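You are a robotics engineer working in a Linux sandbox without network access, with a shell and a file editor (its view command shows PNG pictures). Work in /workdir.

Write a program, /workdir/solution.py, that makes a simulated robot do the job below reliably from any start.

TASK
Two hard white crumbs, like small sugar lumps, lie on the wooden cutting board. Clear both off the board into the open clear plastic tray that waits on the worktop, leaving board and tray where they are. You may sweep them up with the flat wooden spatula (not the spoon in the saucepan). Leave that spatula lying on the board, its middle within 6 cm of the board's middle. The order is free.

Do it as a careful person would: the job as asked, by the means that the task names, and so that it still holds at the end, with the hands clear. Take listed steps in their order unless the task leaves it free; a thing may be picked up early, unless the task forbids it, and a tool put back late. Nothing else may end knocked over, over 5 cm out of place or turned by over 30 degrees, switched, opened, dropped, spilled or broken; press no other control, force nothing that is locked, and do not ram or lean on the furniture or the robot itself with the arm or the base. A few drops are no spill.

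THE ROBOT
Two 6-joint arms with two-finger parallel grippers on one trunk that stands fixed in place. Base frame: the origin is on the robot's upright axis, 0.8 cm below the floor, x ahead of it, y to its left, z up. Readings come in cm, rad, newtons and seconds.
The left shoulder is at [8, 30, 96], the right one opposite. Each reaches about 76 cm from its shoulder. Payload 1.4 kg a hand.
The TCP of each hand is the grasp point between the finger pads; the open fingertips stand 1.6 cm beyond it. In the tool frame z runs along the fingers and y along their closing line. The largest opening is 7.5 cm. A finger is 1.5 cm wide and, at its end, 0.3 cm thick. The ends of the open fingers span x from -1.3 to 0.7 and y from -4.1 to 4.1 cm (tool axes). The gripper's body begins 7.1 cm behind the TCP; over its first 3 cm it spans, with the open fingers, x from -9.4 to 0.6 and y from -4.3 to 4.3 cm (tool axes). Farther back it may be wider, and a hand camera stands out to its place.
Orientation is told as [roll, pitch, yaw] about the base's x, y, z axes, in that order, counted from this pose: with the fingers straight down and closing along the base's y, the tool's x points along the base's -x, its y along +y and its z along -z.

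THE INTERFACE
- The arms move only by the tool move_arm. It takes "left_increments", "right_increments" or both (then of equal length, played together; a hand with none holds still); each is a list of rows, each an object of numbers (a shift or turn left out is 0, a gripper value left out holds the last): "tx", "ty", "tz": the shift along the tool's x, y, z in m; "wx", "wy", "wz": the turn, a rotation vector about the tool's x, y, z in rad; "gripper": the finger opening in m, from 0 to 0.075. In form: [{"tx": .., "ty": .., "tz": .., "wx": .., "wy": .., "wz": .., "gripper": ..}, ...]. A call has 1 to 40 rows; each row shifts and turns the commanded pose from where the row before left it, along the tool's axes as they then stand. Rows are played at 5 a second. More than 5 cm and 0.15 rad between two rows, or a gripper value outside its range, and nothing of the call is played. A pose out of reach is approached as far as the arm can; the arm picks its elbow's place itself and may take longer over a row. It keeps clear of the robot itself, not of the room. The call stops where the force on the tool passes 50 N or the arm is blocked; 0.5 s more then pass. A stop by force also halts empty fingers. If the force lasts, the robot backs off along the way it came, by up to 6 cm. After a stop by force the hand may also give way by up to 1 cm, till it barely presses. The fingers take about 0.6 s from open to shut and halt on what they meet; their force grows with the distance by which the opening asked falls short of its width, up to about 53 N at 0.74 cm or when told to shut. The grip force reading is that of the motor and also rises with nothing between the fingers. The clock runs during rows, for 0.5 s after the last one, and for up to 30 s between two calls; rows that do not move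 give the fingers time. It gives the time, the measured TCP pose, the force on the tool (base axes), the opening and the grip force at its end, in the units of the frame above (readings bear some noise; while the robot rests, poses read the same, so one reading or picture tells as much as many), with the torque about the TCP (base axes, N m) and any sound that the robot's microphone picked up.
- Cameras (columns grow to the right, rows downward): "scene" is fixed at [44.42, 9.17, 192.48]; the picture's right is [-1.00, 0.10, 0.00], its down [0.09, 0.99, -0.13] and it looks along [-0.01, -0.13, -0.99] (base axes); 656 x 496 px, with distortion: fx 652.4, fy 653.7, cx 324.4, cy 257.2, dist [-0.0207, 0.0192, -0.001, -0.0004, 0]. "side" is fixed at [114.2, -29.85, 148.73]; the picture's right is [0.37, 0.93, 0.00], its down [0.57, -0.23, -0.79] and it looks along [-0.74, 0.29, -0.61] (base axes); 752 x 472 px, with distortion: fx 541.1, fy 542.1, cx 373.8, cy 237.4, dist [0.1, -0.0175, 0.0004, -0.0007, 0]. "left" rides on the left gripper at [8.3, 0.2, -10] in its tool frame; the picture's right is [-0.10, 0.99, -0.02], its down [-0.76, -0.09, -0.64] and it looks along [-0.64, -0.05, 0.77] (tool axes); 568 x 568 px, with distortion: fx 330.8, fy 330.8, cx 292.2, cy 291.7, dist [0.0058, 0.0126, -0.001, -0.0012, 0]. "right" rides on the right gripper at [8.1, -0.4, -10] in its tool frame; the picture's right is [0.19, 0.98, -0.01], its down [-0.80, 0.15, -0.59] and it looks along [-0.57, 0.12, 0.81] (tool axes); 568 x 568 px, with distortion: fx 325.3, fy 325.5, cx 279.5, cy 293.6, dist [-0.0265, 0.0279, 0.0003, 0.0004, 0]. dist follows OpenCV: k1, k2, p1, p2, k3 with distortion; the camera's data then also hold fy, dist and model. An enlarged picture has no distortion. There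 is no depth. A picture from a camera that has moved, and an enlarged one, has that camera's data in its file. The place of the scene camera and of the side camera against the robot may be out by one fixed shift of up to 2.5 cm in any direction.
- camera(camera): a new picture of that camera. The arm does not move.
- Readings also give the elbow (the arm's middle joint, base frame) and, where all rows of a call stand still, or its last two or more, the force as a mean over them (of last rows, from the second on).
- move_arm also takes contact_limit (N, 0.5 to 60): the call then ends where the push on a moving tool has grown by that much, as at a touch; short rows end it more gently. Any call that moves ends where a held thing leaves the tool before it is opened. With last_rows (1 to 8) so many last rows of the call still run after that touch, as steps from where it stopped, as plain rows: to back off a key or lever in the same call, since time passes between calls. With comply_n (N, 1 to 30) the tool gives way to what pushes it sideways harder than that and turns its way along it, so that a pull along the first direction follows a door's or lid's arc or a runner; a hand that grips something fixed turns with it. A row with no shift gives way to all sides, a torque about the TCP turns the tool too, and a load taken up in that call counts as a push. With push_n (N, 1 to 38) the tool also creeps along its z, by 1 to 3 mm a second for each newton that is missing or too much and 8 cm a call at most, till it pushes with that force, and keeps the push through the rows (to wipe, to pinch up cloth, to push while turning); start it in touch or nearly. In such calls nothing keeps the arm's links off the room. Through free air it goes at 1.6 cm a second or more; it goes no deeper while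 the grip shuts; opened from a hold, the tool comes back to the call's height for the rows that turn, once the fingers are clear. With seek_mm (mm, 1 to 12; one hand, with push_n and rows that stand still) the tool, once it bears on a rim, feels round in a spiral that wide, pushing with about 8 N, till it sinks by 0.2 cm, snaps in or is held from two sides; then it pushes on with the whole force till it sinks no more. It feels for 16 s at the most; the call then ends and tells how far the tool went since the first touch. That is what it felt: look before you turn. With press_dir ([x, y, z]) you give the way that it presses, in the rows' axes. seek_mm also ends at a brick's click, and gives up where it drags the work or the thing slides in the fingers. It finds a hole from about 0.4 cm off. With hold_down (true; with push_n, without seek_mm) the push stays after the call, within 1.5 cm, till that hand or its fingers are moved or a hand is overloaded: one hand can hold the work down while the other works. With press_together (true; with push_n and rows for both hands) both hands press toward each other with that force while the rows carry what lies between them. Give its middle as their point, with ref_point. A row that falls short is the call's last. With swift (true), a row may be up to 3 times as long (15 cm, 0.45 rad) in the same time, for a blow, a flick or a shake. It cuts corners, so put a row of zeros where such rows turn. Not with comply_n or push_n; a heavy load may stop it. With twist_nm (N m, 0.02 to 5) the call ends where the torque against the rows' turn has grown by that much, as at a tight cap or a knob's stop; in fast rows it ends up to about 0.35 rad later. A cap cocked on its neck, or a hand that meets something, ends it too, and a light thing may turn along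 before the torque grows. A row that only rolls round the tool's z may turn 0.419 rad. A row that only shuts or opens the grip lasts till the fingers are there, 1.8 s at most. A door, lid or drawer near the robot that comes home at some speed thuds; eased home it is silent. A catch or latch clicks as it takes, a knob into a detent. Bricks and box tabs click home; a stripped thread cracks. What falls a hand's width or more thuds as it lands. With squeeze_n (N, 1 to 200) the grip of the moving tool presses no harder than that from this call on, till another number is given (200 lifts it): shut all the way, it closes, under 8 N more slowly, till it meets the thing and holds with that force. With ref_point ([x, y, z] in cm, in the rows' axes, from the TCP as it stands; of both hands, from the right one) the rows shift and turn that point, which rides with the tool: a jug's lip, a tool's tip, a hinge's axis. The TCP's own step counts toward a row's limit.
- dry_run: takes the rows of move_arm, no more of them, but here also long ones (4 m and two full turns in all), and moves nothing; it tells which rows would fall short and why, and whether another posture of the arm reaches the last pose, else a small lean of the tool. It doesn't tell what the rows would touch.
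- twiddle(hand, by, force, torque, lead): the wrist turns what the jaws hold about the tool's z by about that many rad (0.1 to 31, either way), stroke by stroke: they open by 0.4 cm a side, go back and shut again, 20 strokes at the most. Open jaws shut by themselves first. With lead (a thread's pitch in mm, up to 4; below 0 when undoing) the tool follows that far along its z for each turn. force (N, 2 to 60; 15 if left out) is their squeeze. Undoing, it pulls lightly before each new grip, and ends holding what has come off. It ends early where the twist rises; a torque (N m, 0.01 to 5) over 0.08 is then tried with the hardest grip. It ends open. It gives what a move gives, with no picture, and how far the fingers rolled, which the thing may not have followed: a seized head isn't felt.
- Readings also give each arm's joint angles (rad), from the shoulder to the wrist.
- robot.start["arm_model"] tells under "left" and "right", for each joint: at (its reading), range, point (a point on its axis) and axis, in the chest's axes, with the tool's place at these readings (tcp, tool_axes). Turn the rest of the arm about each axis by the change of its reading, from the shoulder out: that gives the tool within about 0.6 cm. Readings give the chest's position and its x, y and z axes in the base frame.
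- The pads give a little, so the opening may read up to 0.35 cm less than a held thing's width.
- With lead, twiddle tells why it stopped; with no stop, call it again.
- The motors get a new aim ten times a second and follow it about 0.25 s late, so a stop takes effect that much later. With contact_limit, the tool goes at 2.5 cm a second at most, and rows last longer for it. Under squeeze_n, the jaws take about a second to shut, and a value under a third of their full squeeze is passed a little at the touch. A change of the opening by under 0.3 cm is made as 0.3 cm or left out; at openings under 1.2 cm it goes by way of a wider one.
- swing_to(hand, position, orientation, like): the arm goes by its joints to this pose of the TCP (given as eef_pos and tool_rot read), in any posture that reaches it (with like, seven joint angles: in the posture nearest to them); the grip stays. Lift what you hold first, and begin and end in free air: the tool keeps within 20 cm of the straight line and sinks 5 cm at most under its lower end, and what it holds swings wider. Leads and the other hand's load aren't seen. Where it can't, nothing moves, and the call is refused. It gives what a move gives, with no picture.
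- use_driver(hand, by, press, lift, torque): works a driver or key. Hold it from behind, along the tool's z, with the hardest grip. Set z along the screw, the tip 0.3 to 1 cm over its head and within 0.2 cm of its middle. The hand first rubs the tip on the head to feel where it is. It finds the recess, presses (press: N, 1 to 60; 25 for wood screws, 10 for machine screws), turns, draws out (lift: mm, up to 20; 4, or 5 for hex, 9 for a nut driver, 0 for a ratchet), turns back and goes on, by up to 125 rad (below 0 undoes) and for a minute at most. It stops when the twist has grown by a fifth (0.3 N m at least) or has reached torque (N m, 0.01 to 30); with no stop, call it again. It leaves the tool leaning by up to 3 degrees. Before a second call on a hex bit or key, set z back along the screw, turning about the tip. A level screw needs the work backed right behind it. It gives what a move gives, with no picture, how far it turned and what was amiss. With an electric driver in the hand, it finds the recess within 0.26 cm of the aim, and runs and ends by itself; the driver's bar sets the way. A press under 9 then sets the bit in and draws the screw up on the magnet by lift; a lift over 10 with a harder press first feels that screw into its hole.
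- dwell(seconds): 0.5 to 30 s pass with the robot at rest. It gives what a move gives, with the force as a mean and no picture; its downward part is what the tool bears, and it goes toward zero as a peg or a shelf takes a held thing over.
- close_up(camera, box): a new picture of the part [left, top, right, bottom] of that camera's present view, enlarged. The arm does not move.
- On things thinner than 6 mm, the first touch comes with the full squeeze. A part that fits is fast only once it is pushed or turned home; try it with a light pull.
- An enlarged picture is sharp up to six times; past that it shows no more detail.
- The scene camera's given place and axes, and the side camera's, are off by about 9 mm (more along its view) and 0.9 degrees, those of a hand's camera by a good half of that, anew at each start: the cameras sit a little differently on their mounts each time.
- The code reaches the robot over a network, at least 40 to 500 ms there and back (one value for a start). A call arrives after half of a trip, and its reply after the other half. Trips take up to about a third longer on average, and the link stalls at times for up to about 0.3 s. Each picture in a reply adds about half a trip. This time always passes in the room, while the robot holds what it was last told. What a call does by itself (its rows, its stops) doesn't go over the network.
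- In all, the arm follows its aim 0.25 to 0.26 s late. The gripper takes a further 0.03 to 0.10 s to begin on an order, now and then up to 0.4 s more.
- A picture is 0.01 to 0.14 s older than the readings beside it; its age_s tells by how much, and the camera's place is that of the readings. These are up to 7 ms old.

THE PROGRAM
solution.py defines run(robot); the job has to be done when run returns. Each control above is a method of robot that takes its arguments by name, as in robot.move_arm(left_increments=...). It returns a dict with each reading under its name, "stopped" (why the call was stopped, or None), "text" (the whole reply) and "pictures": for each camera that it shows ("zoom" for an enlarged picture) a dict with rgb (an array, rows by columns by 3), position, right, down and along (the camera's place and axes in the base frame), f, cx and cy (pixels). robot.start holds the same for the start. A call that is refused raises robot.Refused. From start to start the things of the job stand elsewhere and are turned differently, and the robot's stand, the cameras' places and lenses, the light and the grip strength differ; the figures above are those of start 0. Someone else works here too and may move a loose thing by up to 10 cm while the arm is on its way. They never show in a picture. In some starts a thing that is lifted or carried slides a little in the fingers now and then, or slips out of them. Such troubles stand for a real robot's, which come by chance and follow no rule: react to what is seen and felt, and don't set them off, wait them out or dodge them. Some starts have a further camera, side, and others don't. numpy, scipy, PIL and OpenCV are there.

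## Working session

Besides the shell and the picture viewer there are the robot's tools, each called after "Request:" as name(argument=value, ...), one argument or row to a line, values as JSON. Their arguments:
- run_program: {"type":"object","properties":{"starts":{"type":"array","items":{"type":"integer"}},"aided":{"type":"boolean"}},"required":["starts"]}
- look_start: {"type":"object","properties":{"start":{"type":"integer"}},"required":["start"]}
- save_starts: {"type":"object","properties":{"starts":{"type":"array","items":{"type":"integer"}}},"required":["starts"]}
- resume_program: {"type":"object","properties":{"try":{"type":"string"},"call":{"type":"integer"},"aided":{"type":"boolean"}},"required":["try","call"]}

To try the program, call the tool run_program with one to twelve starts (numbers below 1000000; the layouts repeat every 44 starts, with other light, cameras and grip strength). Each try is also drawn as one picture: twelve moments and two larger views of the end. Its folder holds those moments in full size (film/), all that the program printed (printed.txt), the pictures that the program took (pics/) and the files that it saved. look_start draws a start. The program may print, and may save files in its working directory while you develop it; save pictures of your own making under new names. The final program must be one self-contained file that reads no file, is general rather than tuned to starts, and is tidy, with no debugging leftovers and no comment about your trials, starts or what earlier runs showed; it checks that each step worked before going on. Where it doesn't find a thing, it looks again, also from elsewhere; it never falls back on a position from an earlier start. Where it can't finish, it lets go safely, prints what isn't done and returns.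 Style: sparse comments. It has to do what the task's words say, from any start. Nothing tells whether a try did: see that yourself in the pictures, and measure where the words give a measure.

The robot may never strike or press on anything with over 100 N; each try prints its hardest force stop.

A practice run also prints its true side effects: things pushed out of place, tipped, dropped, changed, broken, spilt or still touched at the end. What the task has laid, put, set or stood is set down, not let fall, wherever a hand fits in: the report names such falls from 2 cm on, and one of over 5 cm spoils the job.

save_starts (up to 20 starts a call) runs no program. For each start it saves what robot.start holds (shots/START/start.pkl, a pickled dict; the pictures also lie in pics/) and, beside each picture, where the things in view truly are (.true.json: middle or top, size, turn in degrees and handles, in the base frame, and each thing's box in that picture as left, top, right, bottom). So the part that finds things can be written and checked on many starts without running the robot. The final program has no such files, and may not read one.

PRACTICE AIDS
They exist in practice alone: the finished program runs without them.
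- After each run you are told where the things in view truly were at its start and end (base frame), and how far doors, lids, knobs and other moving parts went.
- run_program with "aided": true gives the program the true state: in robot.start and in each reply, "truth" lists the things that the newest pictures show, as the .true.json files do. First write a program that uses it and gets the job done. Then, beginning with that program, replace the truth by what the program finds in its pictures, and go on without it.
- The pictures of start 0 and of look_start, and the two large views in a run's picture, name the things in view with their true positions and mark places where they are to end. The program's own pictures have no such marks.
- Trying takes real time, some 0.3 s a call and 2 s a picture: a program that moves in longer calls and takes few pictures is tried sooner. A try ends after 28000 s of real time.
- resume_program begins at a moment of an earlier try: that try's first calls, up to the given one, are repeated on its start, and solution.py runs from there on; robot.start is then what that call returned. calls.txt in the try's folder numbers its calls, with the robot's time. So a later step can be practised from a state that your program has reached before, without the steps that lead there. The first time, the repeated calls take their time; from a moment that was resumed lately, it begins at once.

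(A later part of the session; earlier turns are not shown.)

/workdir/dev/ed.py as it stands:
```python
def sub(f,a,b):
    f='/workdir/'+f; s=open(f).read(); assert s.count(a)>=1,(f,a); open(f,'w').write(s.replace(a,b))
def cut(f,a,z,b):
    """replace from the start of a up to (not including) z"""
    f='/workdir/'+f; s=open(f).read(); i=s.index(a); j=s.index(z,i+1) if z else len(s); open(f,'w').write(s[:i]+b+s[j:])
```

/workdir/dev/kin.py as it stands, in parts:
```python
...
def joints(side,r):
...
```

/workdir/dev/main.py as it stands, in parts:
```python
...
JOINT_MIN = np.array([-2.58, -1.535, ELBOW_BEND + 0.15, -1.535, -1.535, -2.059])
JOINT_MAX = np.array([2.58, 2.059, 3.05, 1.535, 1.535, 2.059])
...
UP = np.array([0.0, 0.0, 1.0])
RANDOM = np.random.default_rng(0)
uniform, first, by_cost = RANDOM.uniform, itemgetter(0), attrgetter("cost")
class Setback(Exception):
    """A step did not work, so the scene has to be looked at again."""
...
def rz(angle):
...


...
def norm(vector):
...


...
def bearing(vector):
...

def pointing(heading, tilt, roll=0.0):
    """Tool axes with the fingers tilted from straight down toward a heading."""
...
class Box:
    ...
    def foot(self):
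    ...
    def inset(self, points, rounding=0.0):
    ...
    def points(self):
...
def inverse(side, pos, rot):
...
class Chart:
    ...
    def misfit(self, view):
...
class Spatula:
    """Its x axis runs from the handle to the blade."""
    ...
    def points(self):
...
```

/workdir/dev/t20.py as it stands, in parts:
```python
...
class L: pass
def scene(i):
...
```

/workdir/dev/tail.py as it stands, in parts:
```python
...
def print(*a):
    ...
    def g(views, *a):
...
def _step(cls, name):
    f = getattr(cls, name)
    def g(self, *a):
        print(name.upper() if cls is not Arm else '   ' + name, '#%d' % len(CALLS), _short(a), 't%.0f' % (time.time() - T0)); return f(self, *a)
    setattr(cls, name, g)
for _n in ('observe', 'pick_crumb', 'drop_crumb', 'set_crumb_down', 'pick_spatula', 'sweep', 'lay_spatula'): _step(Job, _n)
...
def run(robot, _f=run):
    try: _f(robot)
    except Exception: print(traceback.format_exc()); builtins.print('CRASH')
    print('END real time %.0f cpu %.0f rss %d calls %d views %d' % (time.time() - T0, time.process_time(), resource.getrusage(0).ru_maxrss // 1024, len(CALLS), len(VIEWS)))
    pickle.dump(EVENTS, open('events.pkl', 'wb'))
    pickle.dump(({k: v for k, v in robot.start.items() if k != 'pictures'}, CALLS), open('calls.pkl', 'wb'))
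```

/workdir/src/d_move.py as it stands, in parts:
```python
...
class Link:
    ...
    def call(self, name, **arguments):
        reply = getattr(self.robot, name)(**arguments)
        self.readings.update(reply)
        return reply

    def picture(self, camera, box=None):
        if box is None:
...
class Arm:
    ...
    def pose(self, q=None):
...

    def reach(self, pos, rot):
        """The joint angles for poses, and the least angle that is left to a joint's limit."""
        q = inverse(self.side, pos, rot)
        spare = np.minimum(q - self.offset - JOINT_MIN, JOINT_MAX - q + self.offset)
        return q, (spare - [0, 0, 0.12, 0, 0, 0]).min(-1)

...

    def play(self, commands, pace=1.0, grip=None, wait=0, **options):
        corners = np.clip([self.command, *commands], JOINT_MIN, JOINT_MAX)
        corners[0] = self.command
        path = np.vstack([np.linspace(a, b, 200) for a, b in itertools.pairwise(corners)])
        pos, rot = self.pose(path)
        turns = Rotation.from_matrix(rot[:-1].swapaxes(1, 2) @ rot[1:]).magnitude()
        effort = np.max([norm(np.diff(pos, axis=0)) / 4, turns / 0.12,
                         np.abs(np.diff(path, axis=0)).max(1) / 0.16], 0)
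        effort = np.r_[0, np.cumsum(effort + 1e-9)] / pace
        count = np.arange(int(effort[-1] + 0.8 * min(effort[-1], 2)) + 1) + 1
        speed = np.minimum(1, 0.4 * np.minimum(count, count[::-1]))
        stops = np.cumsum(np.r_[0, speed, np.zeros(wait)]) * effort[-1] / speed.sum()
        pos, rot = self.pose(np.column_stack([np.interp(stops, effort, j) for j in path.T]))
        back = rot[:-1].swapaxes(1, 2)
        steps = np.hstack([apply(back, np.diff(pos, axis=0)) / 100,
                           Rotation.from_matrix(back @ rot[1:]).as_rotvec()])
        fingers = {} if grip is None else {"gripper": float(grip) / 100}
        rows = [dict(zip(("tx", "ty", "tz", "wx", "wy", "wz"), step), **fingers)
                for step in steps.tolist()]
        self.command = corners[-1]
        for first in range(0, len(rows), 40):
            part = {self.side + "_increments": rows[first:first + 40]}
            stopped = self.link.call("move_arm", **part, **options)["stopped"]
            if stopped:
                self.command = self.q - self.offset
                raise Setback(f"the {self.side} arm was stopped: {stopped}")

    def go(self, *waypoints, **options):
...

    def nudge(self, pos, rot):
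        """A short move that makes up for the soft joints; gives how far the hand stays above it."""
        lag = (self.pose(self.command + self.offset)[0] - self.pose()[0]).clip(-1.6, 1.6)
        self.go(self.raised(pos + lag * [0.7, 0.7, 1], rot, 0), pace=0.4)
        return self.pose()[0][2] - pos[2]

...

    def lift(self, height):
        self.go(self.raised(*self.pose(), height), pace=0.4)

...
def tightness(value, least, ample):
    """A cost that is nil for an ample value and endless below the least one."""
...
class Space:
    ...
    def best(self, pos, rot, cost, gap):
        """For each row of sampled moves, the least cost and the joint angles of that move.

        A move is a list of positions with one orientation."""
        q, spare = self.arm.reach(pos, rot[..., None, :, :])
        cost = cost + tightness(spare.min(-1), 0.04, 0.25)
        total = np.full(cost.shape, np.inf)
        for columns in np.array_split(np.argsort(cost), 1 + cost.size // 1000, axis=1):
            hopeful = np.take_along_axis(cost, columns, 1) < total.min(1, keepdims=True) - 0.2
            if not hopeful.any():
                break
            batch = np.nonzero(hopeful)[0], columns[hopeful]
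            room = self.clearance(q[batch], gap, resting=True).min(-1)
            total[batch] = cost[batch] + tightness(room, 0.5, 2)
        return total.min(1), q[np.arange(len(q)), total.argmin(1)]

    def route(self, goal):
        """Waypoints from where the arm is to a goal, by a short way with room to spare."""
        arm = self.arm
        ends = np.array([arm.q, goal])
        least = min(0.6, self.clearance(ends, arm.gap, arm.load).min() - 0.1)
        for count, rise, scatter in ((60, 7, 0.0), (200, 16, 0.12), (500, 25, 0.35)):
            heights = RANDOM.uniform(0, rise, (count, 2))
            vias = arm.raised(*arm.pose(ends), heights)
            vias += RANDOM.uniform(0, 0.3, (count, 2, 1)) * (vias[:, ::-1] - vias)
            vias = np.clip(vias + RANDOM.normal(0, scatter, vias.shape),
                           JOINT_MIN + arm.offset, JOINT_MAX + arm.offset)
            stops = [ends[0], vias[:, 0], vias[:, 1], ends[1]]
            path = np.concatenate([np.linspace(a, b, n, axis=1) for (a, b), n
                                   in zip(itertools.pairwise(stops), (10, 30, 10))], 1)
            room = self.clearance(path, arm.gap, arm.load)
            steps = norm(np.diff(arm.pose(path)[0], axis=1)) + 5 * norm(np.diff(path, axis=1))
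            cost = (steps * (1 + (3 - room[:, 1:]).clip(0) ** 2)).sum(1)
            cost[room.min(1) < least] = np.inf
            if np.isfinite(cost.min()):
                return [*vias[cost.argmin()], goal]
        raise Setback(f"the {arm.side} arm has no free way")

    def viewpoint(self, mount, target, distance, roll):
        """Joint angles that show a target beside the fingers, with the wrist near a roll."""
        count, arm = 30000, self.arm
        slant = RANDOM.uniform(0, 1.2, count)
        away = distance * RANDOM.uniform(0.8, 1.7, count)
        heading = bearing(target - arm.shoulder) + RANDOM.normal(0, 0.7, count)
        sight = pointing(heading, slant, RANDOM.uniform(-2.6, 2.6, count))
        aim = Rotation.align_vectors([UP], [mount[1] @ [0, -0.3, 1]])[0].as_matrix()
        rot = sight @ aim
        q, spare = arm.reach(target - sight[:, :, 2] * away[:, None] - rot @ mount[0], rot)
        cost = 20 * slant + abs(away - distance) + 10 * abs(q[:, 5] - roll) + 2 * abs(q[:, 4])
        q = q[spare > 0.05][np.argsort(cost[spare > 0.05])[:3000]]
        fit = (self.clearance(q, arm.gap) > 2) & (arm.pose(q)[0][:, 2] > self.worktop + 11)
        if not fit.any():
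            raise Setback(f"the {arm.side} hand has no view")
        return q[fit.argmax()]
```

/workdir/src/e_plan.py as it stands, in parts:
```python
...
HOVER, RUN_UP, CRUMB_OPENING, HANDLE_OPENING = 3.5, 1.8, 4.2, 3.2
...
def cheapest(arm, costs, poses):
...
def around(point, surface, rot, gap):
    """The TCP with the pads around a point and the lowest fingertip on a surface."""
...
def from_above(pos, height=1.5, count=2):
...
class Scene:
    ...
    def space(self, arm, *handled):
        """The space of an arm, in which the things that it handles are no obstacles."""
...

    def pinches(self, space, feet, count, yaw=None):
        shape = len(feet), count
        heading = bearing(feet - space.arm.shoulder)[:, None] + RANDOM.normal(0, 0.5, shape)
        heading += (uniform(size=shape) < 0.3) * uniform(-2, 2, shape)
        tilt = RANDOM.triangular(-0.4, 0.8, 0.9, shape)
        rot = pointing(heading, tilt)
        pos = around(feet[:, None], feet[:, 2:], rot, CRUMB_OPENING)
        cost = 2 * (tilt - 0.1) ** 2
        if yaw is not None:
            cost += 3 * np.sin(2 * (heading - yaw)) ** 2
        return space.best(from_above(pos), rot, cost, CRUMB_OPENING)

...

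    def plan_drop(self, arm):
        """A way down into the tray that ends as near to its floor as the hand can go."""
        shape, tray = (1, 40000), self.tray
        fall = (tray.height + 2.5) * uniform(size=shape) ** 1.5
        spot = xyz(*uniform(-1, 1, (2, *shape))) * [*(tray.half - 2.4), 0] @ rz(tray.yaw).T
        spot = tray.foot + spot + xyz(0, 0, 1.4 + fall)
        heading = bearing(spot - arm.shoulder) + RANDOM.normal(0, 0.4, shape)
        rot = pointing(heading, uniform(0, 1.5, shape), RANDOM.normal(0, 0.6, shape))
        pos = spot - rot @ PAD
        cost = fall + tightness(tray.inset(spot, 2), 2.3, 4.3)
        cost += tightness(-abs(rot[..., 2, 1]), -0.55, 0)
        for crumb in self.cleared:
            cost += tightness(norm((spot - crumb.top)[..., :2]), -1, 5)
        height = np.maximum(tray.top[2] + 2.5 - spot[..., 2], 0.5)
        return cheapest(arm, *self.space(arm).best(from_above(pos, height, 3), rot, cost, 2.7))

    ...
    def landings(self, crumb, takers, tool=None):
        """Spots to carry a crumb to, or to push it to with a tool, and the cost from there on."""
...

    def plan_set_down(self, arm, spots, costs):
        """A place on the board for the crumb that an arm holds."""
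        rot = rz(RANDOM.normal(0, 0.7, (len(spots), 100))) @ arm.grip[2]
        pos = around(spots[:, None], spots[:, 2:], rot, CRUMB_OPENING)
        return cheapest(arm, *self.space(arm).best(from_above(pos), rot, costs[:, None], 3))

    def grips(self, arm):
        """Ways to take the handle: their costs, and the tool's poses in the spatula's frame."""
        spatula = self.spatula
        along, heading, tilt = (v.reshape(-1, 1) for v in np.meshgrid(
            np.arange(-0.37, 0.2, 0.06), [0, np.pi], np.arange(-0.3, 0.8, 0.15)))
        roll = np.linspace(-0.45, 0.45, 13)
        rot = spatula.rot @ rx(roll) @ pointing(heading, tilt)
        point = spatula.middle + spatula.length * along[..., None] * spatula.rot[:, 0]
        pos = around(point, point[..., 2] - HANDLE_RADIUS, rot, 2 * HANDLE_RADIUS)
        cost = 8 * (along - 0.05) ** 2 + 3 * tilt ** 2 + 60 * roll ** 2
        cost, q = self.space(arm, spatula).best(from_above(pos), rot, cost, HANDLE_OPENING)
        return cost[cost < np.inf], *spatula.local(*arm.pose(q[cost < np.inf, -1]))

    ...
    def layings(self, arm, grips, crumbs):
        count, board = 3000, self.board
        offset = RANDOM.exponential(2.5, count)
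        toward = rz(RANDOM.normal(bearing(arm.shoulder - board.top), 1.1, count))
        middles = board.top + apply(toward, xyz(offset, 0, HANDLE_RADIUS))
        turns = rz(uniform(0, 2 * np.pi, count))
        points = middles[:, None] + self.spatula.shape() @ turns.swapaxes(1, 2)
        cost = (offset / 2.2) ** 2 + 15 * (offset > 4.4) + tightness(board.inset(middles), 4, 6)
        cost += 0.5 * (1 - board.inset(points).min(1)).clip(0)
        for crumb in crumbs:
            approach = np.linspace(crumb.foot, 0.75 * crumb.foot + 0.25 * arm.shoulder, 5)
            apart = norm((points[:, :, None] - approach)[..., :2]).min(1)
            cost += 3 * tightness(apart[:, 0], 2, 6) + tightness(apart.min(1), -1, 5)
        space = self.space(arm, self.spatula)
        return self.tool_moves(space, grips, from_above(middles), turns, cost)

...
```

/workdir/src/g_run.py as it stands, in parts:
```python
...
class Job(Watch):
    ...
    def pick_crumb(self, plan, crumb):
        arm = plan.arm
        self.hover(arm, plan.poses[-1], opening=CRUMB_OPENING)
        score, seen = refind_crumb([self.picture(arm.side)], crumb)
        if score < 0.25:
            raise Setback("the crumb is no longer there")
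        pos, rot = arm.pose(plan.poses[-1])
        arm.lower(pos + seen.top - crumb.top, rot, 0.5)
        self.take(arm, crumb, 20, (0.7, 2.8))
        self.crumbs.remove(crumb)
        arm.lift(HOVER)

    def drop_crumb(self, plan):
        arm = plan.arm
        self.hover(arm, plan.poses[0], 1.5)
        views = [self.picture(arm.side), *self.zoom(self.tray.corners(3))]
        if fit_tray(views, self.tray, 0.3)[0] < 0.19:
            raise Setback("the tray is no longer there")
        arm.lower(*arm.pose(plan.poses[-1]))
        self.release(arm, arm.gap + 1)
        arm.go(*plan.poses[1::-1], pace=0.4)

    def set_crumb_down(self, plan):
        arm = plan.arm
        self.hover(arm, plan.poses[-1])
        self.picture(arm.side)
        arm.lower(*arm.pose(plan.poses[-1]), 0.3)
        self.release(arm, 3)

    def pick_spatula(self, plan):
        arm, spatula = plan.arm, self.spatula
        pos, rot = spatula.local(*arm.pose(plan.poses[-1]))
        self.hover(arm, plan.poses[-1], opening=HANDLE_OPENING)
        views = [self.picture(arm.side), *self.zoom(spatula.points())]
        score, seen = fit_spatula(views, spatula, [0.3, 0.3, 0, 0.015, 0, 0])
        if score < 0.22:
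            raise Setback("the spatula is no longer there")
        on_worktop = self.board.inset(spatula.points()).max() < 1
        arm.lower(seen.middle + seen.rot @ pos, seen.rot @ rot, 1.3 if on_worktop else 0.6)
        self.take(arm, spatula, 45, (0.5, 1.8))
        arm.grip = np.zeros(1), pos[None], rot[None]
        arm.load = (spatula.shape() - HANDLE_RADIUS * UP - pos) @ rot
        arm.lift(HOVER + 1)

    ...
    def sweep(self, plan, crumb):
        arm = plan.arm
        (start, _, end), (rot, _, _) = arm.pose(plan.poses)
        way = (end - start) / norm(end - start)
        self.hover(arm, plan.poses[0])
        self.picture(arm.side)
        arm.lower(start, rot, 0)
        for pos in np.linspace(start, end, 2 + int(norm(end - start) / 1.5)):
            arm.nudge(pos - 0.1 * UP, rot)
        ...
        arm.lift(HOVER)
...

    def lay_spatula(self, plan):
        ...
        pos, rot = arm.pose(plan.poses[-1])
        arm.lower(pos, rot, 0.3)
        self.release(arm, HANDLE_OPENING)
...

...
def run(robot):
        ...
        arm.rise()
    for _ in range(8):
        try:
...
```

```bash
cd /workdir/dev; python - <<'E'
from ed import *
f='src/d_move.py'
cut(f,'    def reach(self','    def play(','''    def limits(self):
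        """The joint angles that can be commanded and that stay off the joints' own stops."""
        return JOINT_MIN + self.offset.clip(0.04), JOINT_MAX + self.offset.clip(None, -0.04)

    def reach(self, pos, rot):
        """The joint angles for poses, and the least angle that is left to a joint's limit."""
        q, (low, high) = inverse(self.side, pos, rot), self.limits()
        return q, np.minimum(q - low - [0, 0, 0.08, 0, 0, 0], high - q).min(-1)

    def raised(self, pos, rot, height):
        """The joint angles above poses, drawn back where elbow or wrist would reach a limit."""
        pos, (low, high) = pos + np.multiply.outer(height, UP), self.limits()
        back = (self.shoulder - pos) * [1, 1, 0]
        for _ in range(30):
            q = inverse(self.side, pos, rot)
            short = (q[..., 2] < low[2] + 0.02) | (q[..., 3] > high[3]) & (q[..., 1] > 0.4)
            if not short.any():
                break
            pos = pos + 0.3 * back * (short / norm(back))[..., None]
        return q.clip(low, high)

''')
cut(f,'    def nudge(self','    def lift(self','''    def lag(self):
        return self.pose(self.command + self.offset)[0] - self.pose()[0]

    def nudge(self, pos, rot):
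        """A short move that makes up for the lag of the soft joints."""
        self.go(self.raised(pos + self.lag().clip(-1.6, 1.6) * [0.7, 0.7, 1], rot, 0), pace=0.4)

    def lower(self, pos, rot, touch):
        """Come down to a pose in shrinking steps, or on until the fingers bear on a surface."""
        for _ in range(12):
            height = self.pose()[0][2] - pos[2]
            if height < (-1.1 if touch else 0.25) or -self.lag()[2] > 0.6 + height.clip(0, 0.9):
                break
            self.nudge(pos + (height - max(height / 3, 0.5)) * UP, rot)
        if height > 1.5:
            raise Setback(f"something is under the {self.side} hand")

''')
sub(f,'''            vias = np.clip(vias + RANDOM.normal(0, scatter, vias.shape),
                           JOINT_MIN + arm.offset, JOINT_MAX + arm.offset)
''','''            vias = (vias + RANDOM.normal(0, scatter, vias.shape)).clip(*arm.limits())
''')
sub(f,'tightness(spare.min(-1), 0.04, 0.25)','tightness(spare.min(-1), 0.02, 0.25)')
sub(f,'spare > 0.05','spare > 0.03')
sub(f,'RANDOM.uniform(','uniform(')
sub(f,'''        for first in range(0, len(rows), 40):
            part = {self.side + "_increments": rows[first:first + 40]}
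''','''        for done in range(0, len(rows), 40):
            part = {self.side + "_increments": rows[done:done + 40]}
''')
sub(f,'''        reply = getattr(self.robot, name)(**arguments)
''','''        try:
            reply = getattr(self.robot, name)(**arguments)
        except self.robot.Refused as refusal:
            raise Setback(f"{name} was refused: {refusal}") from refusal
''')
f='src/e_plan.py'
cut(f,'    def pinches(self','    def plan_drop','''    def pinches(self, space, feet, count, misfit=lambda heading, tilt: 0):
        shape = len(feet), count
        heading = bearing(feet - space.arm.shoulder)[:, None] + RANDOM.normal(0, 0.5, shape)
        heading += (uniform(size=shape) < 0.3) * uniform(-2, 2, shape)
        tilt = RANDOM.triangular(-0.4, 0.8, 0.9, shape)
        rot = pointing(heading, tilt)
        pos = around(feet[:, None], feet[:, 2:], rot, CRUMB_OPENING)
        cost = 2 * (tilt - 0.1) ** 2 + misfit(heading, tilt)
        return space.best(from_above(pos), rot, cost, CRUMB_OPENING)

    def plan_pinch(self, arm, crumb):
        def askew(heading, _):
            return 3 * np.sin(2 * (heading - crumb.yaw)) ** 2

        return cheapest(arm, *self.pinches(self.space(arm, crumb), crumb.foot[None], 6000, askew))

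''')
cut(f,'    def plan_set_down','    def grips','''    def plan_set_down(self, arm, spots, costs):
        def tipped(_, tilt):
            return 8 * (tilt + np.arcsin(arm.grip[2][0, 2, 0])) ** 2

        own, poses = self.pinches(self.space(arm), spots, 150, tipped)
        return cheapest(arm, own + costs, poses)

''')
sub(f,'''        cost += 0.5 * (1 - board.inset(points).min(1)).clip(0)
''','''        cost += 0.3 * (1 - board.inset(points)).clip(0).sum(1)
''')
f='src/g_run.py'
sub(f,'arm.lower(pos + seen.top - crumb.top, rot, 0.5)','arm.lower(pos + seen.top - crumb.top, rot, touch=True)')
sub(f,'arm.lower(*arm.pose(plan.poses[-1]))','arm.lower(*arm.pose(plan.poses[-1]), touch=False)')
sub(f,'arm.lower(*arm.pose(plan.poses[-1]), 0.3)','arm.lower(*arm.pose(plan.poses[-1]), touch=True)')
sub(f,'''        on_worktop = self.board.inset(spatula.points()).max() < 1
''','')
sub(f,'seen.rot @ rot, 1.3 if on_worktop else 0.6)','seen.rot @ rot, touch=True)')
sub(f,'arm.lower(start, rot, 0)','arm.lower(start, rot, touch=False)')
sub(f,'arm.lower(pos, rot, 0.3)','arm.lower(pos, rot, touch=True)')
sub(f,'for _ in range(8):','for _ in range(14):')
sub('dev/tail.py','''    def g(self, *a):
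        print(name.upper()''','''    def g(self, *a, **k):
        print(name.upper()''')
sub('dev/tail.py',"return f(self, *a)\n","return f(self, *a, **k)\n")
sub('dev/tail.py',"< 330","< 450")
sub('dev/tail.py',"print(traceback.format_exc())","print('TRACE', ' | '.join(l.strip() for l in traceback.format_exc().split('\\n')[-8:] if '^' not in l))")
E
cd ..; sh dev/build.sh dev/tail.py; cd dev; cat > t31.py <<'E'
from t20 import *
for i in (9,39,2,35):
    S=scene(i); takers=[a for a in S.arms if S.plan_drop(a)]; r=[a for a in S.arms if a not in takers][0]
    S.spatula=Spatula(S.board.top+.55*UP,rz(.6),30); c=S.crumbs[0]; S.crumbs=[]; r.held=c; r.grip=(0,0,pointing(0,.88)[None])
    t=time.time(); L=S.landings(c,takers); p=S.plan_set_down(r,*L); pos,rot=r.pose(p.poses[-1]); print(i,len(L[0]),p.cost,pos,np.arccos(-rot[2,2]),S.board.inset(pos),time.time()-t)
E
python t31.py; python t20.py 2 5 9 39 35 24
```

```text
9 434 3.1455576287742923 [55.01 -0.25 97.21] 0.7583373488696465 -5.062046299958011 0.2896099090576172
39 382 2.2895097282615633 [54.66  4.17 96.4 ] 0.7686196692573014 -5.4466297740829095 0.31203150749206543
2 496 1.1041859820814366 [50.53  9.59 94.42] 0.7429816258523418 -11.5129317535538 0.3424975872039795
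35 464 1.1732236133505491 [48.62  7.53 98.45] 0.7005331457641257 -6.713713663927448 0.3883554935455322
2 l6(f5.9) lay l14 rinf |  land2 l27(s-7 gr-0.30 len14 B r-0.8) rinf | l4.0 3s
5 l5(f5.2) r6(f5.5) lay linf r5 |  land1 linf r12(s4 gr-0.15 len13 H r0.6) | r4.1 3s
9 l7(f7.6) lay linf r8 |  land5 linf r18(s-12 gr-0.22 len26 B r0.8) |  land5 linf r16(s-10 gr-0.22 len18 B r0.7) 5s
39 l6(f5.1) lay l12 r62 |  land1 l22(s-11 gr0.07 len27 B r0.1) r71(s6 gr-0.00 len12 H r0.8) | l2.6 3s
35 l9(f8.0) lay l48 r7 |  land1 l56(s6 gr0.22 len16 H r-0.1) r13(s-12 gr-0.00 len12 B r-0.7) | l2.3 3s
24 l5(f5.2) r6(f6.3) lay linf r12 |  land1 linf r18(s6 gr0.00 len22 H r-0.3) | r1.4 3s
```

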